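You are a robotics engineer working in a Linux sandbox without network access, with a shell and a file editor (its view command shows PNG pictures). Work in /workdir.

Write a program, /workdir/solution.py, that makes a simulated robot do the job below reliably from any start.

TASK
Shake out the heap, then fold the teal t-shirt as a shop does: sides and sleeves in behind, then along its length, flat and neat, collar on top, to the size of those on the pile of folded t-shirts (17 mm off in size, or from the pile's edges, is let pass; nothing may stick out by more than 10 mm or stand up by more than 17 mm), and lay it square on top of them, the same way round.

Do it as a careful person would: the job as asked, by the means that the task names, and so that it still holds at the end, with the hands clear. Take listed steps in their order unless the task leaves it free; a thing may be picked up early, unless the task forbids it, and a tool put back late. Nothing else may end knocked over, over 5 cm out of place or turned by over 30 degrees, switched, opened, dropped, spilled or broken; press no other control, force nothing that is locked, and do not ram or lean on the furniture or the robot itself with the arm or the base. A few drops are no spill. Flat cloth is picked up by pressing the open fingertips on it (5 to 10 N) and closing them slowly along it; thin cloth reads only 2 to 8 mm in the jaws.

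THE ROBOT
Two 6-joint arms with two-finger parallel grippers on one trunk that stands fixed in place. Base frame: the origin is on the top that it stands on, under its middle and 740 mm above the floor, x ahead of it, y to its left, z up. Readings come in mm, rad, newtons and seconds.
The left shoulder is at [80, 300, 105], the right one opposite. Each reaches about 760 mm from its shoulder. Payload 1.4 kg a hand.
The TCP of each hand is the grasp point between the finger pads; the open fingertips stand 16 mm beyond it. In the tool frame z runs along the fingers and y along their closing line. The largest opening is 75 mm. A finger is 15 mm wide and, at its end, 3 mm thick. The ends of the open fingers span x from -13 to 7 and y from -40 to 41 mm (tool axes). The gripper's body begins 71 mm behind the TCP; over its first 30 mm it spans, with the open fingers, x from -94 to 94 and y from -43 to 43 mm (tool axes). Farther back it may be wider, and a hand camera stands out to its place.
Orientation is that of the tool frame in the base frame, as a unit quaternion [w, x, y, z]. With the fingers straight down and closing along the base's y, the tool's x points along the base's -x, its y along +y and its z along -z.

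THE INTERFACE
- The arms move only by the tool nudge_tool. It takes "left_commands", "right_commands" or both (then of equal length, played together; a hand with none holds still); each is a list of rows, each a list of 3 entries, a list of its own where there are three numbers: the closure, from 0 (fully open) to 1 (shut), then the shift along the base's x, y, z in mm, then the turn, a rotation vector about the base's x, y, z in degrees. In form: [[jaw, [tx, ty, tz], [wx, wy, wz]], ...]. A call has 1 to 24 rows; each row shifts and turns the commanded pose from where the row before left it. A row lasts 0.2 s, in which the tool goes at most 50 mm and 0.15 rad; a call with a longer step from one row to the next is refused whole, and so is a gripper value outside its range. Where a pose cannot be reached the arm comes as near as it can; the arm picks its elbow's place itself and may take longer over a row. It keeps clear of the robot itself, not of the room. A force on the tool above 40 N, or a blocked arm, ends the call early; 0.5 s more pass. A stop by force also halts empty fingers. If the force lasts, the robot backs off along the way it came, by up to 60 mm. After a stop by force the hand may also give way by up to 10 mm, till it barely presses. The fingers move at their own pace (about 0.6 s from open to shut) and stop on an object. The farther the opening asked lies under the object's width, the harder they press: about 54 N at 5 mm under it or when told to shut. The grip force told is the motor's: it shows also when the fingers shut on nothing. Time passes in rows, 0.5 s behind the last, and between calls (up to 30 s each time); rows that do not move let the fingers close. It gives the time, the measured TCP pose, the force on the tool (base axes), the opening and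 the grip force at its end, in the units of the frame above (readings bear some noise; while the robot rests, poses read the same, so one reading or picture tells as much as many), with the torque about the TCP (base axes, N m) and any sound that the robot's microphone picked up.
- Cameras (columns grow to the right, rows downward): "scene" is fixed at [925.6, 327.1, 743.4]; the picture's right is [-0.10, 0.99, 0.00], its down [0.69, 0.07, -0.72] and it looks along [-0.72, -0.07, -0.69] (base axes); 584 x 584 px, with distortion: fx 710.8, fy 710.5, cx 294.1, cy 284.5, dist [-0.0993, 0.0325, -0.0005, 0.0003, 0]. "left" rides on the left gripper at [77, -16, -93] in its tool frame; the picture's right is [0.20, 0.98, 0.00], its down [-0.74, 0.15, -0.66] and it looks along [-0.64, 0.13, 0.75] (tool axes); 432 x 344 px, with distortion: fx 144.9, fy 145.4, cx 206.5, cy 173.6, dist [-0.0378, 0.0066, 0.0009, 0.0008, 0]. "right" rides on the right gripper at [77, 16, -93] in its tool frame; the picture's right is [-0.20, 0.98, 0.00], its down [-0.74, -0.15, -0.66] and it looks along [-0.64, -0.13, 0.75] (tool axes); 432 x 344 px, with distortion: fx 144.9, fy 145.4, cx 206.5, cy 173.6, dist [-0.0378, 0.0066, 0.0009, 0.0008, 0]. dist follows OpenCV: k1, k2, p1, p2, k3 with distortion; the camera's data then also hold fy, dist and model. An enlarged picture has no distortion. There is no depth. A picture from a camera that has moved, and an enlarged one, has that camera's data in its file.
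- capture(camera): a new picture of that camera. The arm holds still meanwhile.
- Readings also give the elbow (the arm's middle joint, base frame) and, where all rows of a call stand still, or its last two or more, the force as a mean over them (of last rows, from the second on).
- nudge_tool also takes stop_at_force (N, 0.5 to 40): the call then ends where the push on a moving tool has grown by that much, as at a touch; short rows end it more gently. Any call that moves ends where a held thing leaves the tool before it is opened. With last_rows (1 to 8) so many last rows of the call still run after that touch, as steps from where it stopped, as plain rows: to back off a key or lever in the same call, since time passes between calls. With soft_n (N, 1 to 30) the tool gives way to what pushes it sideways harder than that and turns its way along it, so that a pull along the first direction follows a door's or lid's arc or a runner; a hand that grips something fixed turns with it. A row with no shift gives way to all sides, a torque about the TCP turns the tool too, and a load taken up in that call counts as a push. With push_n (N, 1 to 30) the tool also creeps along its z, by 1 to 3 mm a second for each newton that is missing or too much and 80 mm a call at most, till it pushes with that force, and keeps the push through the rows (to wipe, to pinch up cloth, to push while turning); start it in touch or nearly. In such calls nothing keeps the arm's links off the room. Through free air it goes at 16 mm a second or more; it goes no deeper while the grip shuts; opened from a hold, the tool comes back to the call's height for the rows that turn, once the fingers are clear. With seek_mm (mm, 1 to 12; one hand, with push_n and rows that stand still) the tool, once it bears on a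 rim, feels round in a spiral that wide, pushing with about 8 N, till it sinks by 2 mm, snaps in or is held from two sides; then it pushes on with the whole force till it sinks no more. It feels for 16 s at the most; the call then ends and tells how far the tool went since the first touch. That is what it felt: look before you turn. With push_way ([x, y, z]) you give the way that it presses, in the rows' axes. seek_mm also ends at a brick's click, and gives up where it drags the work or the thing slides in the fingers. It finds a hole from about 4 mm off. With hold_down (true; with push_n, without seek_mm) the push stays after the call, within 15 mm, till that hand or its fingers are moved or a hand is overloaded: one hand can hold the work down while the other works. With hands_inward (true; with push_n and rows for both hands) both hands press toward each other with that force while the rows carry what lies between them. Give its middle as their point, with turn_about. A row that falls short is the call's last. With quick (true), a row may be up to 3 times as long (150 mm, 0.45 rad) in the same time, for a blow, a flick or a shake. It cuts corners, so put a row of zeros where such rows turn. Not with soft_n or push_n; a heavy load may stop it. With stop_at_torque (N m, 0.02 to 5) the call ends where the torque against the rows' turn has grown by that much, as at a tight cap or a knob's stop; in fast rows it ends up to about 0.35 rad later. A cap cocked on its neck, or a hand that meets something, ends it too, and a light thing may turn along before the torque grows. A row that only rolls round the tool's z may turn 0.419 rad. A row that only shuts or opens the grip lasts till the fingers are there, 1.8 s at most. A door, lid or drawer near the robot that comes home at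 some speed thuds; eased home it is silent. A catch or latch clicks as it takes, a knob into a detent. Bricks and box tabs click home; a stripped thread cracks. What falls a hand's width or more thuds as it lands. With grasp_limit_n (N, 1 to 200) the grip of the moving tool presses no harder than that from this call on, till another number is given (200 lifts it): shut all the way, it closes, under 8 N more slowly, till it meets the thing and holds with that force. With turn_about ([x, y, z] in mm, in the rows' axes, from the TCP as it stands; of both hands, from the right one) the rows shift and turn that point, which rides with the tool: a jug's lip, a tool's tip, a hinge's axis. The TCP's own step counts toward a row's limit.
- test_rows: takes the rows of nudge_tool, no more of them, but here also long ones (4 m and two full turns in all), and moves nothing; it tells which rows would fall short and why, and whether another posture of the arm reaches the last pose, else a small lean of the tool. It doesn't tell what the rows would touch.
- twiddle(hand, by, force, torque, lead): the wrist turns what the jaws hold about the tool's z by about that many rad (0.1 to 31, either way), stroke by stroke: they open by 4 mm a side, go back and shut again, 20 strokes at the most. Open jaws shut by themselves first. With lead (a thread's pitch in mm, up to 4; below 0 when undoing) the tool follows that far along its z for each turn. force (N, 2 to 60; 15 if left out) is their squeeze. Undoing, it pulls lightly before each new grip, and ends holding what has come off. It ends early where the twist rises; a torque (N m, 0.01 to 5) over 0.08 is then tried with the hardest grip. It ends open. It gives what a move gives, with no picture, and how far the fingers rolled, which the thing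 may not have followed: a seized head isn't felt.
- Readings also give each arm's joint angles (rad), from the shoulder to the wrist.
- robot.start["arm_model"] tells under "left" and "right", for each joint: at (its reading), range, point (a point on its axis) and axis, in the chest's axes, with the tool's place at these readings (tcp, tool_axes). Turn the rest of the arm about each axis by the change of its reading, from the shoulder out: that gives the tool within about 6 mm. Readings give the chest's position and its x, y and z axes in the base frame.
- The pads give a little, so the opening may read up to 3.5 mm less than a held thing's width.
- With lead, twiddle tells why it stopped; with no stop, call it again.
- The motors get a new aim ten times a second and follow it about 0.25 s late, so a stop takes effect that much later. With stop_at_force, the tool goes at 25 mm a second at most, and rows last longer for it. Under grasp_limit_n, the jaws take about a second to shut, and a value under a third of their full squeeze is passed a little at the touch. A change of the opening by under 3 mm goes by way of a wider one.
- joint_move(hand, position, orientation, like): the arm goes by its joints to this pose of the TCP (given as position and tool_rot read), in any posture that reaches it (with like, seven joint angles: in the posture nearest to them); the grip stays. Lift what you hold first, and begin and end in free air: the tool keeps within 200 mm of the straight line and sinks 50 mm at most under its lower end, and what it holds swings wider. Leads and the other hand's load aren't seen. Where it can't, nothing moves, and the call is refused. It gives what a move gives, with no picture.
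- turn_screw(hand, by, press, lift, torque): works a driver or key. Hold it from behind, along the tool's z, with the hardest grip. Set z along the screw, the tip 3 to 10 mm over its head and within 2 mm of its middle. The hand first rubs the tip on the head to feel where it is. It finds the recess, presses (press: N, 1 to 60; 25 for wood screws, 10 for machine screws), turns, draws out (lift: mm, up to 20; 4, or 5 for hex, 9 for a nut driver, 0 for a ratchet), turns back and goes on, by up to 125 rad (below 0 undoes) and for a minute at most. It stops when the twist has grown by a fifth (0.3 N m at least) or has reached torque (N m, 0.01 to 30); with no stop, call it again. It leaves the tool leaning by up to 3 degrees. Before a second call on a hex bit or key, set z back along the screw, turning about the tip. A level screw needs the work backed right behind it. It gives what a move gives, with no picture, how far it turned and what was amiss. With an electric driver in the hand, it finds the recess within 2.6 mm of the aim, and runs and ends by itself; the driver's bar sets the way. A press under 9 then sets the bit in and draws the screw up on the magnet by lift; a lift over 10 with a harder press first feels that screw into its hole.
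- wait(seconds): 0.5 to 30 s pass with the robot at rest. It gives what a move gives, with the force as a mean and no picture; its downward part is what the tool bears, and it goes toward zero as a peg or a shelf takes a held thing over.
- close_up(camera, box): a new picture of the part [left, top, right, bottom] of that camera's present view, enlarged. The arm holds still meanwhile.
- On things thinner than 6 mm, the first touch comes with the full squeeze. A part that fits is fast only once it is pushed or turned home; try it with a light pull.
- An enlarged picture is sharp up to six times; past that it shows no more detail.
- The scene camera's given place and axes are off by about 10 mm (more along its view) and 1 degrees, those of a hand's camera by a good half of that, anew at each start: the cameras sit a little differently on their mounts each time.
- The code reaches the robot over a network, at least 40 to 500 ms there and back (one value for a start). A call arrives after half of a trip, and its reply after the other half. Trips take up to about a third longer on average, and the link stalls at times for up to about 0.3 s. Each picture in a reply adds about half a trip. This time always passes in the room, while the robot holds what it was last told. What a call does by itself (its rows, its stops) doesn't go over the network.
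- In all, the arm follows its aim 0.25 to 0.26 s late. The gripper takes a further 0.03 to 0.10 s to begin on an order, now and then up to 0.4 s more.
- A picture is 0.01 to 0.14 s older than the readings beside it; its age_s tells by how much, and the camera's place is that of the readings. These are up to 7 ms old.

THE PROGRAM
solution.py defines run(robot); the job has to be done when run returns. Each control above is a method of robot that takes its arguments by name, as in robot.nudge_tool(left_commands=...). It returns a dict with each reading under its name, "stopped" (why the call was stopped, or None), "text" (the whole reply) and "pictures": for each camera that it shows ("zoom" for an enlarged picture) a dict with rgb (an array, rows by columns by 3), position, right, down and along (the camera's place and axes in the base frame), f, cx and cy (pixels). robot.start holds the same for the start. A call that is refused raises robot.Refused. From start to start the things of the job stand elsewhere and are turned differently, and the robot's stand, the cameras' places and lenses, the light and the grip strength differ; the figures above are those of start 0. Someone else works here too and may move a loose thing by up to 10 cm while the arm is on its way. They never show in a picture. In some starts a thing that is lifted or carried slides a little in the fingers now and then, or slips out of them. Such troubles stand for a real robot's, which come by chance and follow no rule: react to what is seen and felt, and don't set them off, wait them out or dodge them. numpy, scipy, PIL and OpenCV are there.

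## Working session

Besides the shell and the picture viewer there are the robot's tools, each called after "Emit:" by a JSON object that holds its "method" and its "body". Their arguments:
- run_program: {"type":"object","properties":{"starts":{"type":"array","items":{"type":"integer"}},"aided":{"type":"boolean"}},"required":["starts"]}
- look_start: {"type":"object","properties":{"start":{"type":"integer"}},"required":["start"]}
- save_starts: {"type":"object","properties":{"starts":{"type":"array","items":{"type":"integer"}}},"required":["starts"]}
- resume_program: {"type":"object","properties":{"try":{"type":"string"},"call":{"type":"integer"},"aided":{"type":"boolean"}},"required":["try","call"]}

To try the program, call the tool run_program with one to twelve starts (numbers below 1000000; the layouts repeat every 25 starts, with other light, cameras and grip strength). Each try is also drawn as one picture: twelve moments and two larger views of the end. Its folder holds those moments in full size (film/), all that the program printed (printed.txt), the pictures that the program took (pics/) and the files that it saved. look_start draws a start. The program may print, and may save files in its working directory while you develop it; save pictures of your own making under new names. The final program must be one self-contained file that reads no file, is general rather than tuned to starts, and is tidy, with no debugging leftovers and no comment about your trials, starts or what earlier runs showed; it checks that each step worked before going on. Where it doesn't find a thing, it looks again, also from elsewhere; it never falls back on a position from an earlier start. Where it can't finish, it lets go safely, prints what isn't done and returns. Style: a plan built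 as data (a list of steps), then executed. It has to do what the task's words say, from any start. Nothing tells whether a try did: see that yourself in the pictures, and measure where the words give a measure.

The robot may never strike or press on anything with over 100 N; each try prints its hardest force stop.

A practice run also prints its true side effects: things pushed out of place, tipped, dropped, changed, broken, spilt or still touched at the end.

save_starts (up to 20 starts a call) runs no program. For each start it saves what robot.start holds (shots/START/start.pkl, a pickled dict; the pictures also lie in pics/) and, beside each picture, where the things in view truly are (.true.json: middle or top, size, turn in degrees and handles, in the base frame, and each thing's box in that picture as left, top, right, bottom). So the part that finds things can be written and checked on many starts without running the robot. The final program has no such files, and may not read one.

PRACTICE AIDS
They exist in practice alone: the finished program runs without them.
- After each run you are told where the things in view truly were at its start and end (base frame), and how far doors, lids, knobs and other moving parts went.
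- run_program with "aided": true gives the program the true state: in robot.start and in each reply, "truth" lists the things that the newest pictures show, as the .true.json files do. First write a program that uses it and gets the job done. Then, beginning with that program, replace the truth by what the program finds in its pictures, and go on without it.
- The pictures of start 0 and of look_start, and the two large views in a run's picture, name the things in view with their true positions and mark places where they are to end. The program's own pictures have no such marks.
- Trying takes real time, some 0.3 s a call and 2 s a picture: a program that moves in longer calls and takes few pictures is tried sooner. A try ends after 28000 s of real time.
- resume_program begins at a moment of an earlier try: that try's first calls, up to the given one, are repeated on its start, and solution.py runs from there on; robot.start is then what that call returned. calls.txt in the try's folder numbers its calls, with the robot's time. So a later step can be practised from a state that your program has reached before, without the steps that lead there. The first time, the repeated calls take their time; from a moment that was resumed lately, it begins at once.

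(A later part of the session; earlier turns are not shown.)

```bash
cd /workdir/dev; cat src/d_things.py src/e_shirt.py src/f_bench.py
```

```text
# ------------------------------------------------------------------ the things on the table

def signed_depth(mask):
    """How many mm each cell lies inside the mask's edge; below zero outside it."""
    return np.where(mask, depth_in(mask) - CELL / 2, CELL / 2 - depth_in(~mask))


def sample(field, points):
    """A map's values at points of any leading shape."""
    cells = np.moveaxis(to_cells(points), -1, 0)
    return map_coordinates(field.astype(np.float32), cells[::-1].reshape(2, -1), order=1, mode='nearest').reshape(cells.shape[1:])


def free_top(eyes, views):
    """The part of the table that is bare, or has only the shirt on it."""
    red, yellow, _ = eyes.colours(views, 0)
    bare = ((np.abs(red) < 0.12) & (np.abs(yellow) < 0.14)) | ((red < -0.5) & (yellow > -0.5))
    top = grown(grown(2 * bare.sum(0) > np.isfinite(red).sum(0), 24), -36)
    clear = np.min([np.linalg.norm(MAP - BASE[hand][:2], axis=-1) for hand in HANDS], 0) > 100
    return grown(filled(outline_of(top)), 12) & clear & (MAP[..., 0] > 70)


def box_of(mask, angle):
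    """Middle, length and width of the mask along about that direction, from its straight sides."""
    points = outline_of(mask)
    for _ in range(3):
        frame = Frame(points.mean(0), angle)
        along, across = frame.local(points).T
        middle = np.abs(along - (along.min() + along.max()) / 2) < 0.36 * np.ptp(along)
        sides = [middle & (sign * across > 0) for sign in (1, -1)]
        angle += math.degrees(np.mean([np.polyfit(along[side], across[side], 1)[0] for side in sides]))
    left, right = (np.median(across[side]) for side in sides)
    back, front = np.percentile(along, [4, 99.5])
    return Frame(frame((back + front) / 2, (left + right) / 2), angle), front - back + CELL, left - right + CELL


class Pile:
    """The folded shirts: the height of the top one's edge, its size, and a frame in its middle that points to the collar."""

    def __init__(self, eyes, views, height=None):
        def warmth(z):
            red, yellow, _ = eyes.colours(views, z)
            return red + yellow

        def agreement(z):
            shown = warmth(z) / half
            both = near & (np.isfinite(shown).sum(0) > 1)
            return (agreed(shown > 1, np.isfinite(shown)) & both).sum() / (1 + ((shown > 1).any(0) & both).sum())

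        warm = warmth(height or 30)
        core = grown(2 * (warm > 0.22).sum(0) > np.isfinite(warm).sum(0), -24)
        if core.sum() * CELL ** 2 < 6000:
            raise Trouble('the pile is not in sight')
        core = filled(outline_of(core))
        near = grown(core, 70)
        half = np.array([np.nanmedian(np.r_[each[core], 0.5]) for each in warm])[:, None, None] / 2
        self.height = height or max(range(20, 56, 4), key=agreement)
        warm = warmth(self.height)
        self.mask = filled(outline_of(agreed(warm > half, np.isfinite(warm)) & near))
        _, (first, second), angle = cv2.minAreaRect(outline_of(self.mask).astype(np.float32))
        angle += 90 * (second > first)
        frame, length, width = box_of(self.mask, angle)
        ends = frame.local(MAP[self.mask])
        ends = ends[np.abs(ends[:, 0]) > length / 2 - 14, 0]
        self.frame, self.length, self.width = box_of(self.mask, frame.angle + 180 * (np.sign(ends).sum() > 0))


class Cloth:
    """The teal shirt as the views show it from above."""

    def __init__(self, eyes, views, height):
        red, yellow, light = eyes.colours(views, height)
        seen = np.isfinite(red)
        teal = agreed((red < -0.36) & (yellow > -0.5), seen) & grown(agreed((red < -0.5) & (yellow > -0.5), seen), 6)
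        if grown(teal, -6).sum() * CELL ** 2 < 4000:
            raise Trouble('the shirt is not in sight')
        whole = outline_of(grown(grown(teal, -4), 24))
        hull = grown(filled(cv2.convexHull(whole.astype(np.float32))[:, 0]), -24)
        sunny = (yellow > 0.3) & (red < 0.02)
        printed = agreed((red < -0.2) | sunny, seen) & hull
        self.outline = outline_of(grown(grown(teal | printed, -3), 3) & grown(hull, 12))
        self.mask = filled(self.outline)
        self.depth = signed_depth(self.mask)
        self.area, self.middle = self.mask.sum() * CELL ** 2, MAP[self.mask].mean(0)
        self.whole = not (grown(self.mask, 8) & ~seen.any(0)).any()
        sun = sunny.any(0) & self.mask
        self.sun = MAP[sun].mean(0) if sun.sum() * CELL ** 2 > 400 else None

    def hold_near(self, point, yaw, margin=9):
        """The place nearest to the point where both half-open fingertips stand on the cloth, for a ridge along yaw."""
        spots = MAP[self.depth > 0]
        room = np.min([sample(self.depth, spots + Frame((0, 0), yaw)(along, across)[:2])
                       for along in (-7, 7) for across in (-19, 19)], 0)
        return level(spots[(np.linalg.norm(spots - point[:2], axis=1) + 8 * np.maximum(0, margin - room)).argmin()], 2)

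    def ends(self):
        """The two points of the outline that lie farthest apart."""
        hull = cv2.convexHull(self.outline.astype(np.float32))[:, 0].astype(float)
        return max(itertools.combinations(hull, 2), key=lambda pair: np.linalg.norm(pair[0] - pair[1]))

    def fitted(self, frame, points):
        """The frame, moved so that its points lie on the outline, and how far inside it each of them then lies."""
        def misfit(x):
            return sample(self.depth, Frame(x[:2], x[2] / 4).place(points))

        x = np.array([*frame.origin[:2], 4 * frame.angle])
        for tolerance in np.repeat([25, 10, 4], 4):
            errors = misfit(x)
            slope = np.stack([(misfit(x + step) - misfit(x - step)) / 4 for step in 2 * np.eye(3)], 1)
            weights = 1 / (1 + (errors / tolerance) ** 2)
            x -= np.linalg.solve(slope.T @ (slope * weights[:, None]) + 0.05 * np.eye(3), slope.T @ (weights * errors))
        return Frame(x[:2], x[2] / 4), misfit(x)
# ------------------------------------------------------------------ the shirt's cut (mm ahead of the hem's middle, and to its left)

LENGTH, HALF_WIDTH = 430, 151


def mirrored(points):
    return np.array([(ahead, side * left) for side in (1, -1) for ahead, left in points], float)


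BODY_MARKS = mirrored([(0, left) for left in (20, 55, 90, 125)] + [(ahead, HALF_WIDTH) for ahead in (40, 80, 120, 160)]
                      + [(413, 15), (420, 40), (422, 80), (410, 105)])
# ------------------------------------------------------------------ handling cloth

NEAREST, FARTHEST = 200, 590            # from its base, where a hand works well on the table


def straining(hand, points, farthest=FARTHEST):
    """A cost for working at these points: small within easy reach, large beyond it."""
    toward = np.asarray(points)[..., :2] - BASE[hand][:2]
    reach = np.linalg.norm(toward, axis=-1)
    return (np.maximum(0, reach - farthest) ** 2 + 0.002 * (reach - 400) ** 2
            + 0.5 * np.maximum(0, NEAREST - reach) ** 2 + 0.5 * np.maximum(0, 70 - toward[..., 0]) ** 2)


def abreast(poses):
    """Ways for both hands through poses (x, y, z, bearing from the right hand to the left one, span)."""
    poses = np.array(poses, float)
    across = np.array([heading(angle) * span / 2 for angle, span in poses[:, 3:]])
    return {'left': poses[:, :3] + across, 'right': poses[:, :3] - across}


def pose_of(points):
    across = points['left'] - points['right']
    return np.array([*(points['left'] + points['right']) / 2, 90 + wrap(bearing(across) - 90), np.linalg.norm(across[:2])])


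class Bench:
    """The table as last seen, and the ways in which the hands pick cloth up from it and lay it down."""

    def __init__(self, robot):
        self.arms = Arms(robot)
        self.eyes = Eyes(self.arms)
        self.top = self.pile = self.cloth = None

    def overlook(self, place):
        """Views from high up on both sides of a place."""
        yaws = {hand: math.radians(bearing(level(place) - BASE[hand])) - 0.5 * MIRROR[hand] for hand in HANDS}
        self.arms.travel({hand: lookout(hand, np.clip(yaws[hand], -0.65, 0.65)) for hand in HANDS}, SHUT)
        return [self.eyes.look(hand) for hand in HANDS]

    def enlarged(self, views, mask, height):
        outline = outline_of(grown(mask, 35))
        return [self.eyes.look_closely(view, np.c_[outline, np.full(len(outline), height)]) for view in views]

    def find_cloth(self, place, height=4):
        """Look at the shirt, first where it should be, and from other places until all of it is seen."""
        views = []
        for spot in (place, (400, 350), (400, -350), (400, 0)):
            views += self.overlook(spot)
            try:
                cloth = Cloth(self.eyes, views, height)
            except Trouble:
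                continue
            if cloth.whole:
                views = self.enlarged(views if len(views) == 2 else self.overlook(cloth.middle), cloth.mask, height)
                self.cloth = Cloth(self.eyes, views, height)
                record(self, views, height)  #dev
                return self.cloth
        raise Trouble('the shirt is not in sight')

    def find_pile(self):
        views = self.overlook(self.pile.frame.origin)
        rough = Pile(self.eyes, views, self.pile.height)
        self.pile = Pile(self.eyes, self.enlarged(views, rough.mask, rough.height), rough.height)
        return self.pile

    def place_for(self, angles, outline, points):
        """The frame in which the outline lies on the free table and each (hand, ahead, left, farthest) is in reach.

        Gives it with its cost. The angles that it may have come with costs of their own."""
        room = signed_depth(self.top & ~grown(self.pile.mask, 15))
        origins = MAP[::5, ::5][room[::5, ::5] > 0]
        edge = np.concatenate([np.linspace(a, b, 4, endpoint=False) for a, b in zip(outline, np.roll(outline, -1, 0))])
        best = []
        for angle, cost in angles.items():
            turn = Frame((0, 0), angle)
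            cost += 0.3 * (np.maximum(0, 10 - sample(room, origins[:, None] + turn.place(edge))) ** 2).sum(1)
            cost += sum(straining(hand, origins + turn(ahead, left)[:2], farthest) for hand, ahead, left, farthest in points)
            best.append((Frame(origins[cost.argmin()], angle), cost.min()))
        frame, cost = min(best, key=lambda option: option[1])
        trace('  place', _f(frame.origin[:2]), round(frame.angle), 'cost', round(cost)); mark(frame.place(outline), (255, 255, 0), True)  #dev
        return frame, cost

    def pinch(self, grips, ways, leans=None, jaw=HALF_OPEN, force=6, rows=5, least=EMPTY, swing=30):
        """Pinch up the cloth at the grips ({hand: (point, ridge yaw)}), in a stance that suits the ways to come."""
        arms, hands = self.arms, list(grips)
        idle = {hand: lookout(hand, -0.6 * MIRROR[hand]) for hand in HANDS if hand not in grips}
        posture, cost = best_stance(dict(arms.joints, **idle), grips, ways, leans, swing)
        trace('  stance', round(cost), describe(posture, hands)); mark([grip[0] for grip in grips.values()])  #dev
        points = {hand: grips[hand][0] for hand in hands}
        middle = np.mean(list(points.values()), 0)
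        apart = {hand: 25 * (point - middle) / (np.linalg.norm(point - middle) + 1) for hand, point in points.items()}
        arms.travel(shifted(posture, {hand: points[hand] + apart[hand] + 130 * UP for hand in hands}), jaw)
        self.check_unmoved(points)
        above = [shifted(posture, {hand: points[hand] + UP * height for hand in hands}) for height in (75, 45, 32)]
        arms.play([{hand: stage[hand] for hand in hands} for stage in above])
        for extra in (0, 4):
            arms.press(dict(posture, **arms.joints), {hand: points[hand] for hand in hands}, force + extra)
            arms.shut(hands, force + extra, rows)
            hands = [hand for hand in hands if arms.opening(hand) < least]
            if not hands:
                return
            arms.play([{hand: above[-1][hand] for hand in hands}] * 2, jaw)
        raise Trouble('the fingers caught too little cloth')

    def check_unmoved(self, points):
        red = self.eyes.colours([self.eyes.look(hand) for hand in points], 4)[0]
        near = np.min([np.linalg.norm(MAP - point[:2], axis=-1) for point in points.values()], 0) < 110
        expected = red[:, near & (self.cloth.depth > 12)]
        if (np.abs(expected) < 0.1).sum() > 0.15 * np.isfinite(expected).sum() + 30:
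            raise Trouble('the shirt has moved')

    def put_down(self):
        """Lower whatever the hands still hold onto the free table, and let go."""
        arms = self.arms
        holding = [hand for hand in HANDS if arms.holds(hand)]
        low = [hand for hand in HANDS if hand not in holding and arms.tip(hand)[2] < 100]
        if low:
            arms.release(low, jaw=min(HALF_OPEN, *(arms.jaw[hand] for hand in low)))
        if len(holding) == 1:
            arms.travel({hand: lookout(hand, -0.6 * MIRROR[hand]) for hand in HANDS if hand not in holding})
        if holding:
            middle = np.mean([arms.tip(hand) for hand in holding], 0)
            room = signed_depth(self.top & ~self.pile.mask)
            spots = MAP[room > min(170, room.max() - 10)]
            shift = level(spots[np.linalg.norm(spots - middle[:2], axis=1).argmin()] - middle[:2]) * (middle[2] > 100)
            arms.carry({hand: [arms.tip(hand) + shift, level(arms.tip(hand) + shift, min(50, middle[2]))] for hand in holding}, 30)
            arms.release(holding)

    def carry(self, ways, **manner):
        """Move what the hands hold, and see that they still hold it."""
        self.arms.carry(ways, **manner)
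        if not all(self.arms.holds(hand) for hand in ways):
            raise Trouble('the cloth slipped out')
```

```bash
cd /workdir/dev; cat src/g_job.py x_aided.py
```

```text
# ------------------------------------------------------------------ the job

class Job(Bench):
    """The steps by which the shirt gets from the heap onto the pile."""

    def __init__(self, robot):
        super().__init__(robot)
        self.side = 1                   # 1 where the pile lies to the right of the free table, else -1
        self.shirt = None               # frame from the hem's middle to the collar, while the shirt lies flat
        self.let_go_at = None

    def survey(self):
        views = self.eyes.calibrate()
        self.top, self.pile = free_top(self.eyes, views), Pile(self.eyes, views)
        self.side = 1 if self.pile.frame.origin[1] < 0 else -1
        self.cloth = Cloth(self.eyes, views, 4)
        keep('survey', top=self.top, pile=dict(self.pile.__dict__, frame=(self.pile.frame.origin, self.pile.frame.angle)), errors=self.eyes.errors, wood=self.eyes.wood)  #dev
        self.find_cloth(self.cloth.middle)

    def grips_at(self, corners):
        """Grips beside two corners, shared out between the hands."""
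        def cost(pair):
            line = bearing(pair[0] - pair[1])
            crossing = max(0, abs(wrap(line - 90)) - 90)
            return sum(straining(hand, corner, 630) for hand, corner in zip(HANDS, pair)) + 5 * crossing ** 2

        left, right = min(itertools.permutations(corners), key=cost)
        yaw = bearing(left - right)
        return {'left': (self.cloth.hold_near(left, yaw), yaw), 'right': (self.cloth.hold_near(right, yaw), yaw)}

    def string_out(self, end):
        """Hang the cloth from one end and lay it out in a line: its lowest corner becomes the other end."""
        hand = min(HANDS, key=lambda each: straining(each, end))
        other = HANDS[hand == 'left']
        yaw = bearing(level(end) - BASE[hand])
        point = self.cloth.hold_near(end, yaw)
        angles = {angle: 0.0 for angle in range(0, 360, 10) if MIRROR[hand] * heading(angle)[1] < -0.3}
        frame, _ = self.place_for(angles, [(20, 25), (-470, 70), (-470, -70), (20, -25)],
                                  [(hand, 0, 0, FARTHEST), (hand, -430, 0, FARTHEST), (other, -470, 0, 560)])
        above = (level(self.cloth.middle) + frame(-400)) / 2
        reach = level(above - BASE[hand])
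        above += reach * (np.clip(np.linalg.norm(reach), 300, 480) / np.linalg.norm(reach) - 1)
        lift, lay = [point + 50 * UP, above + 590 * UP], [frame(-430, 0, 490), frame(-30, 0, 50), frame(0, 0, 15)]
        self.pinch({hand: (point, yaw)}, {hand: lift}, swing=10)
        for way in (lift, lay):
            turn = bearing(way[-1] - BASE[hand]) - bearing(self.arms.tip(hand) - BASE[hand])
            self.carry({hand: way}, step=36, turn=turn)
        self.arms.release([hand])
        self.let_go_at = frame.origin
        self.find_cloth(frame(-230))

    def hang(self, grips, span, height, start, then=(), **manner):
        """Pinch the cloth with both hands and let it hang taut between them, at the pose (x, y, bearing) to start from."""
        first = pose_of({hand: grip[0] for hand, grip in grips.items()})
        last = np.array([*start[:2], height, start[2], span])
        poses = [first + [0, 0, 45, 0, 0]]
        for share in (0.2, 0.5, 0.8, 1):
            pose = first + (last - first) * share
            pose[:2] += (self.cloth.middle - (first[:2] + last[:2]) / 2) * 2 * share * (1 - share)
            pose[2] = height * min(1, 0.2 + 1.3 * share)
            poses.append(pose)
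        self.pinch(grips, abreast(poses + list(then)), **manner)
        self.carry(abreast(poses), step=30)
        glance(self)  #dev
        return last

    def shake(self, pose):
        jolts = [pose + [0, 0, rise, 0, -10] for rise in (70, 70, 0, 70, 70, 0)]
        stages, joints = [], self.arms.joints
        for jolt in jolts:
            stages.append(route(joints, abreast([jolt]), 200)[0][-1])
        self.arms.play(stages + [{hand: joints[hand] for hand in HANDS}], quick=True)

    def laying(self, frame, line, span, length):
        """Poses that lay a hanging length of cloth down behind the frame's origin."""
        return [[*frame(ahead, 0, up), line, span] for ahead, up in ((-length, length + 15), (-35, 45), (0, 10))]

    def spread(self, corners, span, length):
        """Hang the cloth from two corners, shake it, and lay it out flat."""
        grips = self.grips_at(corners)
        span = max(pose_of({hand: grips[hand][0] for hand in HANDS})[4],
                   span - sum(min(np.linalg.norm(grip[0][:2] - corner) for corner in corners) for grip in grips.values())) + 12
        half = span / 2
        points = [(hand, ahead, -MIRROR[hand] * left, farthest) for hand in HANDS
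                  for ahead, left, farthest in ((0, half, FARTHEST), (30 - length, half, 640), (20 - length, 130, FARTHEST))]
        frame, _ = self.place_for({angle: 0.0 for angle in range(-30, 31, 5)},
                                  [(10, half), (-length, 140), (-length, -140), (10, -half)], points)
        lay = self.laying(frame, frame.angle + 90, span, length)
        self.shake(self.hang(grips, span, length + 50, np.take(lay[0], [0, 1, 3]), lay))
        glance(self)  #dev
        self.carry(abreast(lay), step=26)
        self.arms.release(HANDS)
        self.find_cloth(frame(-length / 2))

    def spread_from_hem(self, corners):
        """Hang the shirt from the corners of its hem and lay it out with the print on top."""
        grips = self.grips_at(corners)
        span = 2 * HALF_WIDTH - 0.7 * sum(min(np.linalg.norm(grip[0][:2] - corner) for corner in corners) for grip in grips.values()) + 10
        length = LENGTH - 30
        pose = self.hang(grips, span, length + 50, (400, 170 * self.side, 90))
        away = not print_faces_away(self)
        way = 1 if away else -1
        points = [(hand, ahead, -way * MIRROR[hand] * span / 2, farthest) for hand in HANDS
                  for ahead, farthest in ((0, 620), (30 - length, 650))]
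        collar_hand, hem_hand = HANDS[::self.side]
        points += [(collar_hand, 25 - length, 90 * self.side, FARTHEST), (hem_hand, 0, 90 * self.side, FARTHEST)]
        angles = [-self.side * angle for angle in range(30, 95, 5)] if away else [180 + self.side * angle for angle in range(0, 45, 5)]
        frame, _ = self.place_for(dict.fromkeys(angles, 0.0), mirrored([(30, 150), (-190, 155), (-290, 200), (-length, 80)])[[0, 1, 2, 3, 7, 6, 5, 4]], points)
        lay = self.laying(frame, wrap(frame.angle + 90 * way), span, length)
        self.carry(abreast(np.linspace(pose, np.add(lay[0], [0, 0, 25, 0, 0]), 4)[1:]), step=30)
        self.carry(abreast(lay), step=26)
        self.arms.release(HANDS)
        self.find_cloth(frame(-length / 2))

    def fold_first_side(self):
        """Hang the shirt from the line of one crease and lay it down onto the side that hangs beyond it."""
        side, half = self.side, (self.pile.width + 8) / 2
        collar_hand, hem_hand = HANDS[::side]
        ends = {collar_hand: LENGTH - 38, hem_hand: 24}
        grips = {hand: (self.shirt(ahead, -side * half, 2), self.shirt.angle) for hand, ahead in ends.items()}
        span = ends[collar_hand] - ends[hem_hand] + 14
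        points = [(hand, ahead, -MIRROR[hand] * span / 2, farthest) for hand in HANDS
                  for ahead, farthest in ((0, 600), (-240, 650), (25 - 2 * half, FARTHEST))]
        outline = np.array([(25, 215), (-210, 200), (-270, 120), (-220, 0), (-220, -215), (25, -215)]) * [1, side]
        frame, _ = self.place_for({side * angle: 1.0 * (45 - angle) ** 2 for angle in range(0, 46, 3)}, outline, points)
        lay = [[*frame(ahead, 0, up), frame.angle + 90, span] for ahead, up in ((-250, 320), (-235, 280), (-35, 55), (0, 8))]
        self.hang(grips, span, 355, np.take(lay[0], [0, 1, 3]), lay)
        self.carry(abreast(lay), step=22)
        self.arms.release(HANDS)
        self.find_cloth(frame(-120), 5)
        self.shirt = Frame(frame(25 - half, -side * LENGTH / 2), frame.angle + 90 * side)

    def fold_second_side(self):
        """Lift the other crease over the shirt's middle and lay it back, so that the side slides in behind."""
        side, width = self.side, self.pile.width + 8
        marks = np.array([(ahead, -side * width / 2) for ahead in range(60, 380, 30)] + [(0, side * left) for left in (-40, 0, 40, 80)]
                         + [(413, 15), (420, 40), (422, 80), (413, -15), (420, -40)], float)
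        self.shirt, misfit = self.cloth.fitted(self.shirt, marks)
        trace('  half', _f(self.shirt.origin[:2]), round(self.shirt.angle), _f(misfit), 'sun', self.cloth.sun is not None and _f(self.shirt.local(self.cloth.sun)))  #dev
        collar_hand, hem_hand = HANDS[::side]
        ends = {collar_hand: (LENGTH - 38, 7), hem_hand: (24, -7)}
        grips = {hand: (self.shirt(ahead, side * width / 2, 2), self.shirt.angle) for hand, (ahead, _) in ends.items()}
        lift, lay = ({hand: [self.shirt(ahead + stretch, side * (width / 2 - inward), up) for inward, up in way]
                      for hand, (ahead, stretch) in ends.items()} for way in ([(20, 35), (150, 160)], [(122, 125), (25, 34), (0, 8)]))
        self.pinch(grips, {hand: lift[hand] + lay[hand] for hand in HANDS})
        self.carry(lift, step=20)
        glance(self)  #dev
        self.carry(lay, step=15)
        self.arms.release(HANDS)
        self.find_cloth(self.shirt(LENGTH / 2), 6)

    def fold_onto_pile(self):
        """Lift the strip by its middle, so that it hangs doubled, and lay it on the pile with the collar's half on top."""
        strip, length, width = box_of(self.cloth.mask, self.shirt.angle)
        trace('  strip', _f(strip.origin[:2]), round(strip.angle), round(length), round(width), 'sun', self.cloth.sun is not None and _f(strip.local(self.cloth.sun)))  #dev
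        pile = self.find_pile()
        crease, half, top = length / 2 - pile.length + 4, width / 2 - INSET[0], pile.height + 16
        turn = wrap(pile.frame.angle - strip.angle)
        sides = dict(zip(HANDS, (-1, 1)))
        grips = {hand: (strip(crease, side * half, 3), strip.angle + 90) for hand, side in sides.items()}
        first = pose_of({hand: grips[hand][0] for hand in HANDS}) + [0, 0, 0, 0, 4]
        lay = [[*pile.frame(ahead - pile.length / 2, 0, top + up), first[3] + turn, first[4]]
               for ahead, up in ((243, 222), (233, 200), (68, 50), (24, 18))]
        lift = [first + [0, 0, 60, 0, 0], *np.linspace(first + [0, 0, top + 222, 0, 0], lay[0], 3)]
        leans = [0, 25, 40]
        self.pinch(grips, abreast(lift + lay[1:]), [0] * 4 + leans, WIDE_OPEN, 9, 12, 4.5, 60)
        self.carry(abreast(lift[:2]), step=20)
        scene_zoom(self.arms.robot, [strip(i, j, z) for i in (-150, 150) for j in (-170, 170) for z in (0, 300)])  #dev
        self.carry(abreast(lift[2:]), step=20)
        glance(self)  #dev
        self.carry(abreast(lay[1:]), step=13, leans=leans)
        trace('   ', describe(self.arms.joints)); glance(self)  #dev
        self.arms.release(HANDS, dict.fromkeys(HANDS, -45 * pile.frame.ahead + 8 * UP))
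        self.find_cloth(pile.frame.origin, top + 12)
        local = pile.frame.local(self.cloth.outline)  #dev
        trace('RESULT', _f(local.min(0)), _f(local.max(0)), 'pile', round(pile.length), round(pile.width), pile.height); mark(outline_of(pile.mask), (255, 128, 0), True); glance(self)  #dev
def print_faces_away(job):
    import sys; sys.path.insert(0,'/workdir/dev'); from geo import project
    p=job.scene; m=(job.arms.tip('left')+job.arms.tip('right'))/2; P=np.array([m+[0,j,-k] for j in range(-70,71,5) for k in range(220,340,5)]); uv=project(p,P).round().astype(int); H,W=p['rgb'].shape[:2]
    ok=(uv>=0).all(1)&(uv<[W,H]).all(1); c=np.log(p['rgb'][uv[ok,1],uv[ok,0]]+8.); sun=((c[:,1]-c[:,2]>.45)&(c[:,0]-c[:,1]<.28)).sum(); trace('  sun in scene',ok.sum(),sun)
    return sun>10
def teal(job):
    for cam in('left','right','scene'):
        t=truth_of(job.arms.robot,cam)
        if t: return np.array(t['own_corners'])[:,:2],np.array(t['neck'][:2])
INSET=[32]
def run(robot):
    try: go(robot)
    except Exception:
        import traceback; trace('CRASH',traceback.format_exc())
def go(robot):
    t0=_time.time(); start=int(_os.getcwd().split('start')[-1]); INSET[0]=(32,42)[start%2]
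    job=Job(robot); job.survey(); last=None; trace(_time.ctime(),'pile',_f(job.pile.frame.origin),round(job.pile.frame.angle),round(job.pile.length),round(job.pile.width),job.pile.height)
    for n in range(12):
        c=job.cloth; C,N=teal(job); D=sample(c.depth,C); dist=lambda a,b:np.linalg.norm(a-b); hem=(C[0]+C[1])/2; ends=c.ends(); snap=lambda p:c.outline[(np.linalg.norm(c.outline-p,axis=1)-.6*np.linalg.norm(c.outline-c.middle,axis=1)).argmin()]
        F,mis=c.fitted(Frame(hem,bearing(N-hem)),BODY_MARKS); trace('STATE',n,'min',round((_time.time()-t0)/60),'depths',_f(D),'hem',round(dist(C[0],C[1])),'len',round(dist(N,hem)),'diam',round(dist(*ends)),'misfit',_f(mis))
        if _time.time()-t0>50*60: return
        try:
            if dist(C[0],C[1])>270 and dist(N,hem)>385 and c.sun is not None and (np.abs(mis)<14).mean()>.7:
                job.shirt=F; mark(F.place(BODY_MARKS),(0,255,0)); last='fold'
                for step in(job.fold_first_side,job.fold_second_side,job.fold_onto_pile): trace('OP',step.__name__,round((_time.time()-t0)/60)); step()
                scene_zoom(robot,[job.pile.frame(i,j,z) for i in(-140,140) for j in(-130,130) for z in(0,90)]); trace('END',round((_time.time()-t0)/60)); return
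            elif _time.time()-t0>42*60: return
            elif D[:2].max()<16 and dist(C[0],C[1])>150: trace('OP hem'); job.spread_from_hem([snap(p) for p in C[:2]])
            elif D[2:].max()<22 and dist(C[2],C[3])>200 and last!='sleeves' and n: trace('OP sleeves'); last='sleeves'; job.spread([snap(p) for p in C[2:]],470,310)
            elif dist(*ends)>440 and last!='ends': trace('OP ends'); last='ends'; job.spread(list(ends),0,290)
            else:
                trace('OP rope'); last='rope'; job.string_out(max(ends,key=lambda e:dist(e,c.middle if job.let_go_at is None else job.let_go_at[:2])))
        except Trouble as e:
            trace('TROUBLE',e); glance(job)
            for k in range(3):
                try: job.arms.anchor(); job.put_down(); job.find_cloth(c.middle); break
                except Trouble as e: trace('TROUBLE again',e)
```

```bash
cd /workdir/dev; cat hooks.py x_probe.py mock.py vw.py tops.py see.py build.py; cat /tmp/mk1.py; cat /tmp/st.py; ls /workdir/data /workdir/data/048/2; cat fitcol.py
```

```text
import time as _time, pickle as _pickle, os as _os, inspect as _inspect
np.set_printoptions(linewidth=220, suppress=True)
_T=[_time.time()]; _LOG=[]; _N=[0]
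def trace(*a):
    with open('log.txt','a') as f: print(*a,file=f)
def _f(v): return ','.join(str(int(round(x))) for x in v)
def trace_move(arms,rows):
    r=arms.reply; who=[f.function for f in _inspect.stack(0)[3:5]]; now=_time.time()
    extra=[l for l in r['text'].split('\n') if l and not any(l.startswith(x) for x in('left_','right_','time_s','chest','left joints','right joints','hardest','stops so','stopped'))]
    msg=f"  {who[1]}.{who[0]} t={r['time_s']} r{now-_T[0]:.0f}"; _T[0]=now
    for h in rows[0]:
        p=fingertips(h,arms.measured(h)); msg+=f" | {h[0]} {_f(p)} e {_f(p-fingertips(h,rows[-1][h][0]+arms.offset[h]) if np.abs(rows[-1][h][0]+arms.offset[h]-arms.joints[h]).max()>.3 else p-arms.tip(h))} F {_f(r[h+'_force'])} op {r[h+'_opening']}"
    if len(rows[0])==2: msg+=f" gap {gaps(*[chain(h,arms.measured(h))[2] for h in HANDS]).min():.0f}"
    trace(msg,r['stopped'] or '',extra or '')
def describe(Q,hands=HANDS):
    out=[]
    for h in hands:
        R=chain(h,Q[h])[1]; y=ridge_of(R); out.append(f"{h[0]} yaw {y:.0f} tilt {math.degrees(math.atan2(R[:,2]@heading(y),-R[2,2])):.0f} lean {math.degrees(math.asin(R[2,1])):.0f}")
    return out
def keep(name,**things):
    _N[0]+=1; _pickle.dump(things,open(f'k{_N[0]:03d}_{name}.pkl','wb'))
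def truth_of(robot,camera='scene'):
    r=robot.capture(camera=camera); return next((t for t in r.get('truth') or [] if 'teal' in t['name']),None)
def scene_zoom(robot,points):
    import sys; sys.path.insert(0,'/workdir/dev'); from geo import project
    d=_pickle.load(open('/workdir/shots/%d/start.pkl'%int(_os.getcwd().split('start')[-1]),'rb'))['pictures']['scene']; uv=project(d,np.array(points,float)); H,W=d['rgb'].shape[:2]; lo=np.clip(uv.min(0),0,[W-60,H-60]); hi=np.clip(uv.max(0),lo+50,[W,H])
    r=robot.close_up(camera='scene',box=[int(v) for v in(*lo,*hi)]); t=next((t for t in r.get('truth') or [] if 'teal' in t['name']),None)
    if t: trace('    ',str([t['own_corners'],t['neck'],t['corners']]).replace('.0','').replace(' ',''),t['lies_open'],t['top_z'])
def record(bench,views,height):
    c=bench.cloth; t=truth_of(bench.arms.robot,views[0].hand) if AIDED[0] else None
    for v in views: v.__class__=View
    keep('cloth',views=[v.__dict__ for v in views],wood=bench.eyes.wood,height=height,truth=t,outline=c.outline,sun=c.sun,time=bench.arms.reply['time_s'])
    im=np.zeros(MAP.shape[:2]+(3,),np.float32); n=np.zeros(MAP.shape[:2])
    for v in views:
        tone,seen=v.from_above(height); w=seen/(np.linalg.norm(MAP-v.position[:2],axis=-1)**2+200**2)**4*1e20; im+=np.exp(tone-bench.eyes.wood[v.hand]+np.log([150,112,86]))*w[...,None]; n+=w
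    im=np.clip(im/(n[...,None]+1e-9)-8,0,255).astype(np.uint8); _TOP[:]=[im]
    for p in (t['own_corners']+[t['neck']] if t else []): cv2.circle(im,tuple(to_cells(p).astype(int).tolist()),2,(255,0,0),-1)
    save_top()
    trace(f'SEEN k{_N[0]:03d} area {c.area:.0f} mid {_f(c.middle)} sun {None if c.sun is None else _f(c.sun)}',t and (str([t['own_corners'],t['neck']]).replace('.0','').replace(' ',''),t['lies_open'],t['top_z']) or '')
def save_top(): cv2.imwrite(f'top{_N[0]:03d}.png',np.ascontiguousarray(_TOP[0].transpose(1,0,2)[70:420,170:620,::-1]))
def mark(points,colour=(255,0,255),line=False):
    if not _TOP: return
    P=to_cells(np.array([np.asarray(p)[:2] for p in points])).round().astype(np.int32)
    if line: cv2.polylines(_TOP[0],[P],True,colour,1)
    else:
        for p in P: cv2.circle(_TOP[0],tuple(p.tolist()),4,colour,1)
    save_top()
_TOP=[]; AIDED=[True]
def glance(b):
    r=b.arms.robot.capture(camera='scene'); t=next((t for t in r.get('truth') or [] if 'teal' in t['name']),None)
    keep('glance',pic=r['pictures']['scene'],tips={h:b.arms.tip(h) for h in HANDS},truth=t)
    if r['pictures']['scene'] is not None: cv2.imwrite(f'gl{_N[0]:03d}.jpg',r['pictures']['scene']['rgb'][...,::-1])
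    if t: trace(f'     gl{_N[0]:03d}',str([t['own_corners'],t['neck']]).replace('.0','').replace(' ',''),t['lies_open'],t['top_z'])
    b.glanced=t; b.scene=r['pictures']['scene']
def own(h,q):
    b=chain(h,q)[2]; hand=b[10:]; col=np.hypot(*(hand-BASE[h])[:,:2].T); col=np.hypot(col,np.maximum(0,hand[:,2]-105))-RADII[10:]
    up=np.linalg.norm(hand[:,None]-b[:4],axis=-1)-RADII[10:,None]-RADII[:4]; pole=np.hypot(*b[:,:2].T)-RADII
    return min(col.min()-55,up.min(),pole.min()-30)
def run(robot):
    arms=Arms(robot); arms.anchor(); arms.travel({h:lookout(h,-.3*MIRROR[h])*[1,1,1,.8,0,0] for h in HANDS},SHUT); n=int(_os.getcwd().split('start')[-1]); rng=np.random.default_rng(n); out=[]; t0=_time.time()
    while _time.time()-t0<150:
        Q=dict(arms.command)
        if n==8:
            h=HANDS[rng.integers(2)]; p=np.array([rng.uniform(40,300),-MIRROR[h]*rng.uniform(0,330),rng.uniform(40,420)]); hs=[h]
            Q[h]=stance({},{h:(p,bearing(p-BASE[h])+rng.uniform(-90,90),rng.uniform(0,40))},3)[0][h]+rng.normal(0,1,6)*[.1,.1,.2,.2,.4,.3]; Q[h]=np.clip(Q[h],LOW+.05,HIGH-.05)
            if not -45<own(h,Q[h])<0: continue
        else:
            F=Frame((rng.uniform(180,450),rng.uniform(-200,200)),rng.uniform(100,165)); z=rng.choice([20,60,150,260]); hs=HANDS
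            Q=stance(Q,{h:(F(0,MIRROR[h]*80,z),F.angle-90+180*(h=='left' and rng.random()<.3),rng.uniform(-15,35)) for h in HANDS},30)[0]
            Q={h:np.clip(Q[h]+rng.normal(0,1,6)*[.06,.06,.08,.12,.2,.2],LOW+.05,HIGH-.05) for h in HANDS}
            if not -40<gaps(*[chain(h,Q[h])[2] for h in HANDS]).min()<10: continue
        at=lambda u:{h:arms.command[h]+(Q[h]-arms.command[h])*u for h in HANDS}; U=np.r_[np.linspace(0,.7,6),np.linspace(.7,1,20)[1:]]; args={}
        for h in hs:
            P=[chain(h,at(u)[h]) for u in U]
            args[h+'_commands']=[[1,(c[0]-a[0]).tolist(),Rotation.from_matrix(c[1]@a[1].T).as_rotvec(degrees=True).tolist()] for a,c in zip(P,P[1:])]
        try: t=robot.test_rows(**args)['text']
        except robot.Refused as e: t='REFUSED '+str(e)
        out.append(([at(u) for u in U],t))
    _pickle.dump(out,open('tests.pkl','wb'))
# kinematic stand-in that draws a flat picture of the table; only to catch slips in the code
import sys,os,glob,runpy,pickle,time; sys.path.insert(0,'/workdir/dev')
import numpy as np, cv2, math
from scipy.spatial.transform import Rotation as Rot
import built as B
from built import *
from scipy.optimize import least_squares
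def jn(hand,a):
    sign=MIRROR[hand]; return np.array([sign*a[0],a[1],a[3],a[4],sign*(a[5]-math.pi/2),sign*a[6]])
class Mock:
    class Refused(Exception): pass
    def __init__(s,cloths,pile=((278,-161),134)):
        s.st=pickle.load(open('/workdir/shots/8/start.pkl','rb')); s.q={h:jn(h,s.st[h+'_joint angles']) for h in HANDS}; s.jaw=dict.fromkeys(HANDS,0.); s.t=0; s.cloths=cloths; s.n=0; s.held=False
        s.p={h:chain(h,s.q[h])[:2] for h in HANDS}; s.mount={h:View(h,s.st['pictures'][h],s.q[h],75) for h in HANDS}; s.pile=Frame(*pile); s.start=s.out(); s.start['pictures']=s.st['pictures']; s.worst=99
    def out(s):
        r=dict(text='',stopped=None,time_s=round(s.t,1))
        for h in HANDS:
            q,g=s.q[h],MIRROR[h]; r[h+'_joint angles']=[g*q[0],q[1],0,q[2],q[3],g*q[4]+math.pi/2,g*q[5]]; r[h+'_opening']=round(max(75*(1-s.jaw[h]),6.5 if s.held else 0),1); r[h+'_force']=[0,0,0]
        return r
    def solve(s,h):
        p,R=s.p[h]
        def f(q): t,A,_=chain(h,q); return np.r_[t-p,200*Rot.from_matrix(A@R.T).as_rotvec()]
        s.q[h]=least_squares(f,s.q[h],method='lm').x
    def nudge_tool(s,left_commands=None,right_commands=None,quick=False,**k):
        for i in range(len(left_commands or right_commands)):
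            for h,c in(('left',left_commands),('right',right_commands)):
                if not c: continue
                j,d,w=c[i]; assert len(c)<=24 and 0<=j<=1 and np.linalg.norm(d)<=50*(3 if quick else 1) and np.radians(np.linalg.norm(w))<=.15*(3 if quick else 1),(j,d,w)
                s.p[h]=(s.p[h][0]+d,Rot.from_rotvec(w,degrees=True).as_matrix()@s.p[h][1]); s.solve(h)
                if j==1 and s.jaw[h]<1 and s.p[h][0][2]<45: s.held=True
                if j<1 and s.jaw[h]==1 and s.held: s.held=False; s.n=min(s.n+1,len(s.cloths)-1)
                s.jaw[h]=j
            s.worst=min(s.worst,gaps(*[chain(h,s.q[h])[2] for h in HANDS]).min())
        s.t+=.7+.2*len(left_commands or right_commands); return s.out()
    def joint_move(s,hand,position,orientation,like=None): s.q[hand]=jn(hand,like); s.p[hand]=chain(hand,s.q[hand])[:2]; return s.out()
    def wait(s,seconds): return s.out()
    def draw(s,h):
        d=dict(s.st['pictures'][h]); m=s.mount[h]; t,R,_=chain(h,s.q[h]); P=t+R@m.mount; A=R@m.aim; d.update(position=P,right=A[:,0],down=A[:,1],along=A[:,2])
        v,u=np.mgrid[:344,:432]; r=m.rays(np.c_[u.ravel(),v.ravel()])@A.T; r[:,2]=np.minimum(r[:,2],-1e-3); im=np.zeros((344,432,3),np.uint8)+np.uint8([150,150,150])
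        def lay(mask,z,col):
            c=to_cells(P+r*((z-P[2])/r[:,2])[:,None]).reshape(344,432,2).astype(np.float32); im[cv2.remap(mask.astype(np.uint8),c,None,0)>0]=col
        lay((MAP.sum(-1)<990)&(MAP[...,0]-MAP[...,1]<650)&(np.linalg.norm(MAP-[60,300],axis=-1)>90)&(np.linalg.norm(MAP-[150,580],axis=-1)>130),0,(150,110,84))
        lay(filled(s.pile.place([(-108,87),(92,87),(108,49),(100,0),(108,-49),(92,-87),(-108,-87)])),32,(230,130,70))
        o,sun=s.cloths[s.n]; lay(filled(o),4,(70,130,135))
        if sun is not None: lay(np.linalg.norm(MAP-sun[:2],axis=-1)<25,4,(230,200,80))
        d['rgb']=im; return d
    def capture(s,camera): return dict(pictures={camera:s.draw(camera) if camera!='scene' else s.st['pictures']['scene']})
    def close_up(s,camera,box): return dict(pictures={'zoom':s.draw(camera) if camera!='scene' else None})
def go(cloths,**k):
    os.makedirs('/tmp/mock_start8',exist_ok=True); os.chdir('/tmp/mock_start8'); os.system('rm -f *'); open('log.txt','w')
    B.calibrated=lambda views:{h:np.zeros(12) for h in HANDS}; m=Mock(cloths,**k); t=time.time(); B.run(m); print('mock ok',round(time.time()-t),'s, robot',round(m.t),'s, least gap',round(m.worst))
if __name__=='__main__':
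    F=Frame((411,220),90); go([(F.place([(-218,92),(218,92),(218,-92),(-218,-92)]),F(80)),(Frame((278,-161),134).place([(-110,92),(110,92),(110,-92),(-110,-92)]),None)])
import sys,pickle,glob,json; sys.path.insert(0,'/workdir/dev')
from built import *
from mont import mont
def views_of(f):
    d=pickle.load(open(f,'rb')); V=[]
    for x in d['views']:
        v=View.__new__(View); v.__dict__=x; V.append(v)
    return d,V
def top(v,z,F,size=280,k=1.6,box=None,asp=.7):
    g=(np.mgrid[-size*k:size*k,-size*asp*k:size*asp*k]/k).transpose(1,2,0)*[-1,-1]; P=np.dstack([F.place(g),np.full(g.shape[:2],z)])
    px,seen=v.pixels(P); im=cv2.remap(v.rgb,px,None,cv2.INTER_CUBIC)[...,::-1].copy()
    for a in range(-250,251,50): cv2.line(im,(0,int((size-a)*k)),(12,int((size-a)*k)),(0,255,255)); cv2.putText(im,str(a),(14,int((size-a)*k)+4),0,.4,(0,255,255))
    if box: cv2.rectangle(im,(int((size*asp-box[1]/2)*k),int((size-box[0]/2)*k)),(int((size*asp+box[1]/2)*k),int((size+box[0]/2)*k)),(255,255,255))
    return im
import sys,glob,os; sys.path.insert(0,'/workdir/dev')
from mont import *
run=sys.argv[1]; S=sys.argv[2].split(','); w=int(sys.argv[3]) if len(sys.argv)>3 else 300; rows=[]
for s in S:
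    d=f'/workdir/runs/{run}_start{s}'; d=d if glob.glob(d+'/top*') else f'/workdir/data/{run}/{s}'
    fs=sorted(glob.glob(d+'/top*.png')); rows.append([(cv2.imread(f)[30:330,60:440],f'{s}:{f[-7:-4]}') for f in fs])
n=int(sys.argv[4]) if len(sys.argv)>4 else max(map(len,rows)); ims=[]; lab=[]
for r in rows:
    r=r+[(np.zeros((10,10,3),np.uint8),'')]*(-len(r)%n); ims+=[a for a,b in r]; lab+=[b for a,b in r]
cv2.imwrite('/workdir/dev/m1.png',mont(ims,n,(w,int(w*300/380)),lab))
import sys,glob; sys.path.insert(0,'/workdir/dev')
from mont import *
import os
run=sys.argv[1]
d=sorted(glob.glob('/workdir/runs/%s*'%run))[-1] if run!='last' else sorted(glob.glob('/workdir/runs/*'))[-1]
pat=sys.argv[2] if len(sys.argv)>2 else '*'
cols=int(sys.argv[3]) if len(sys.argv)>3 else 3
H=int(sys.argv[4]) if len(sys.argv)>4 else 450
fs=[f for p in pat.split(',') for f in sorted(glob.glob(d+'/pics/'+p+'.png')+glob.glob(d+'/'+p+'.png')+glob.glob(d+'/'+p+'.jpg')) if '/000_' not in f and 'film.png' not in f]
if len(sys.argv)>5:
    a,b=sys.argv[5].split(':'); fs=fs[int(a) if a else None:int(b) if b else None]
ims=[]
for f in fs:
    im=cv2.imread(f); k=H/max(im.shape[:2]); im=cv2.resize(im,None,fx=k,fy=k,interpolation=cv2.INTER_AREA if k<1 else cv2.INTER_CUBIC); ims.append(im)
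h=max(i.shape[0] for i in ims); w=max(i.shape[1] for i in ims)
ims=[cv2.copyMakeBorder(i,0,h-i.shape[0],0,w-i.shape[1],0) for i in ims]
cv2.imwrite('/workdir/dev/m1.png',mont(ims,cols,None,[os.path.basename(f)[:-4] for f in fs])); print(d,len(fs))
# build.py [final] [extra files]: concatenates src/*.py into solution.py
import sys,glob
final='final' in sys.argv; extra=[a for a in sys.argv[1:] if a!='final']
parts=[open(f).read() for f in sorted(glob.glob('/workdir/dev/src/*.py'))]
if final: text='\n\n'.join(''.join(l for l in p.splitlines(True) if not l.rstrip().endswith('#dev')) for p in parts)
else: text='\n\n'.join([parts[0],open('/workdir/dev/hooks.py').read()]+parts[1:]+[open(f).read() for f in extra])
open('/workdir/solution.py','w').write(text); open('/workdir/dev/built.py','w').write(text)
import sys; sys.path.insert(0,'/workdir/dev')
from mock import *
half=[(0,0),(0,151),(235,150),(215,200),(320,235),(395,150),(430,62),(412,0)]; T=np.array(half+[(a,-b) for a,b in half[-2:0:-1]],float)
def st(F,poly,sun=None): return (F.place(poly),None if sun is None else F(*sun))
which=sys.argv[1]; pile={'a':((278,-161),134),'b':((208,-90),138),'c':((244,-122),107),'d':((257,-171),152)}[sys.argv[2]]
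Fs=Frame((200,210),0) if which=='P' else Frame((520,60),130); Ft=Frame((215,210),0); F1=Frame((490,-30),110)
strip=np.array([(0,92),(430,92),(430,-92),(0,-92)]); halfway=T.copy(); halfway[:,1]=np.maximum(T[:,1],-92)
cl=[st(Frame((490,146),0),[(-90,0),(0,110),(90,0),(0,-120)]),st(Frame((300,420),-60),[(0,20),(400,80),(500,0),(400,-60),(0,-20)]),st(Frame((540,200),0),[(0,260),(-320,90),(0,-260)]),st(Ft,T*[.8,1]),st(Fs,T,(300,0)),st(F1,halfway,(300,0)),st(F1,strip,(300,0)),st(Frame(*pile),strip*[.5,1]-[108,0],(0,0))]
mid=lambda k:(np.array([cl[k][0].mean(0)]*4),cl[k][0].mean(0)+1)
tr=[mid(0),mid(1),(np.array([[540,460],[450,200],[540,-60],[220,290.]]),np.array([400,200.])),(Ft.place([(0,151),(0,-151),(256,235),(256,-235)]),Ft(300)[:2]),(Fs.place([(0,151),(0,-151),(320,235),(320,-235)]),Fs(412)[:2])]
B.teal=lambda job:tr[job.arms.robot.n]; B.print_faces_away=lambda job:which=='P'
go(cl,pile=pile)
import sys; sys.path.insert(0,'/workdir/dev')
from built import *
J={h:lookout(h,0) for h in HANDS}
for S in (Frame((412,204),91),Frame((420,170),110),Frame((400,170),125),Frame((400,170),140)):
  for half in(76,60,50):
    for swing in (30,100):
      sides=dict(zip(HANDS,(-1,1))); grips={h:(S(-3,s*half,3),S.angle+90) for h,s in sides.items()}
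      first=pose_of({h:grips[h][0] for h in HANDS}); P=Frame((273,-169),134); top=40; turn=wrap(P.angle-S.angle)
      lay=[[*P(a-109,0,top+up),first[3]+turn,first[4]] for a,up in ((243, 222), (233, 200), (68, 50), (24, 18))]
      lift=[first + [0, 0, 60, 0, 0], *np.linspace(first + [0, 0, top + 222, 0, 0], lay[0], 3)]
      Q,c=best_stance(J,grips,abreast(lift+lay[1:]),[0]*4+[0,25,40],swing); st,c2=route(Q,abreast(lift+lay[1:]),30,[0]*4+[0,25,40])
      print(S.angle,half,swing,round(c),describe(Q),round(gaps(*[chain(h,Q[h])[2] for h in HANDS]).min()),'end',describe(st[-1]),round(min(gaps(*[chain(h,q[h])[2] for h in HANDS]).min() for q in st)))
/workdir/data:
042
043
048
cal_023_126.pkl

/workdir/data/048/2:
gl004.jpg
gl005.jpg
gl007.jpg
gl008.jpg
gl011.jpg
gl012.jpg
gl014.jpg
gl015.jpg
k001_survey.pkl
k002_cloth.pkl
k003_cloth.pkl
k004_glance.pkl
k005_glance.pkl
k006_cloth.pkl
k007_glance.pkl
k008_glance.pkl
k009_cloth.pkl
k010_cloth.pkl
k011_glance.pkl
k012_glance.pkl
k013_cloth.pkl
k014_glance.pkl
k015_glance.pkl
log.txt
top002.png
top003.png
top006.png
top007.png
top009.png
top010.png
top011.png
top013.png
top014.png
import sys,re; sys.path.insert(0,'/workdir/dev')
from bot3 import *
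from scipy.optimize import minimize
data=[]; body=[]
for s in (8,12):
    for Qs,t in pickle.load(open(f'/workdir/runs/017_start{s}/tests.pkl','rb')):
        m=re.findall(r'\(row (\d+): ([^;]*);',t)
        if not m: data.append((Qs[-1],0)); continue
        k=min(int(a) for a,_ in m)
        if any('other arm' in w for a,w in m if int(a)==k): data.append((Qs[k],1))
        else: body.append((Qs[k],t[:5]))
        data.append((Qs[k-1],0))
print(len(data),sum(l for _,l in data),len(body))
def balls(h,q):
    p,R,(s,e,w,c)=fk(h,q,True); sg=-1 if h=='left' else 1
    P=[*np.linspace(s,e,6)[2:],*np.linspace(e,w,7)[1:],c]+[p+R@v for v in([0,0,-150],[0,0,-100],[70,0,-90],[-70,0,-90],[0,0,-45],[0,0,0],[85,16*sg,-100])]
    return np.array(P)
grp=np.array([0,0,0,1,2,2,2,2,2,3,4,5,6,7,8,9,10,11])
D=np.array([np.linalg.norm(balls('left',Q['left'])[:,None]-balls('right',Q['right'])[None],axis=2) for Q,_ in data]); y=np.array([l for _,l in data])
def gap(r,T=0):
    r=r[grp]; G=(D-r[:,None]-r[None]).reshape(len(D),-1); m=G.min(1)
    return m if not T else m-T*np.log(np.exp(-(G-m[:,None])/T).sum(1))
r=np.full(12,50.)
for T in (8,3,1):
    def loss(r): g=gap(r,T); return np.sum(np.logaddexp(0,np.where(y,g,-g)/6))+.002*np.sum((r-45)**2)
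    r=minimize(loss,r,method='L-BFGS-B').x
g=gap(r); print(r.round(),np.percentile(g[y==1],[5,25,50,75,90,95,99]).round(),np.percentile(g[y==0],[1,5,25,50]).round())
for Q,t in body[:8]: print(t,[np.array(fk(h,Q[h],True)[2][1:]).round().tolist() for h in HANDS if h[0]==t[0]])
```

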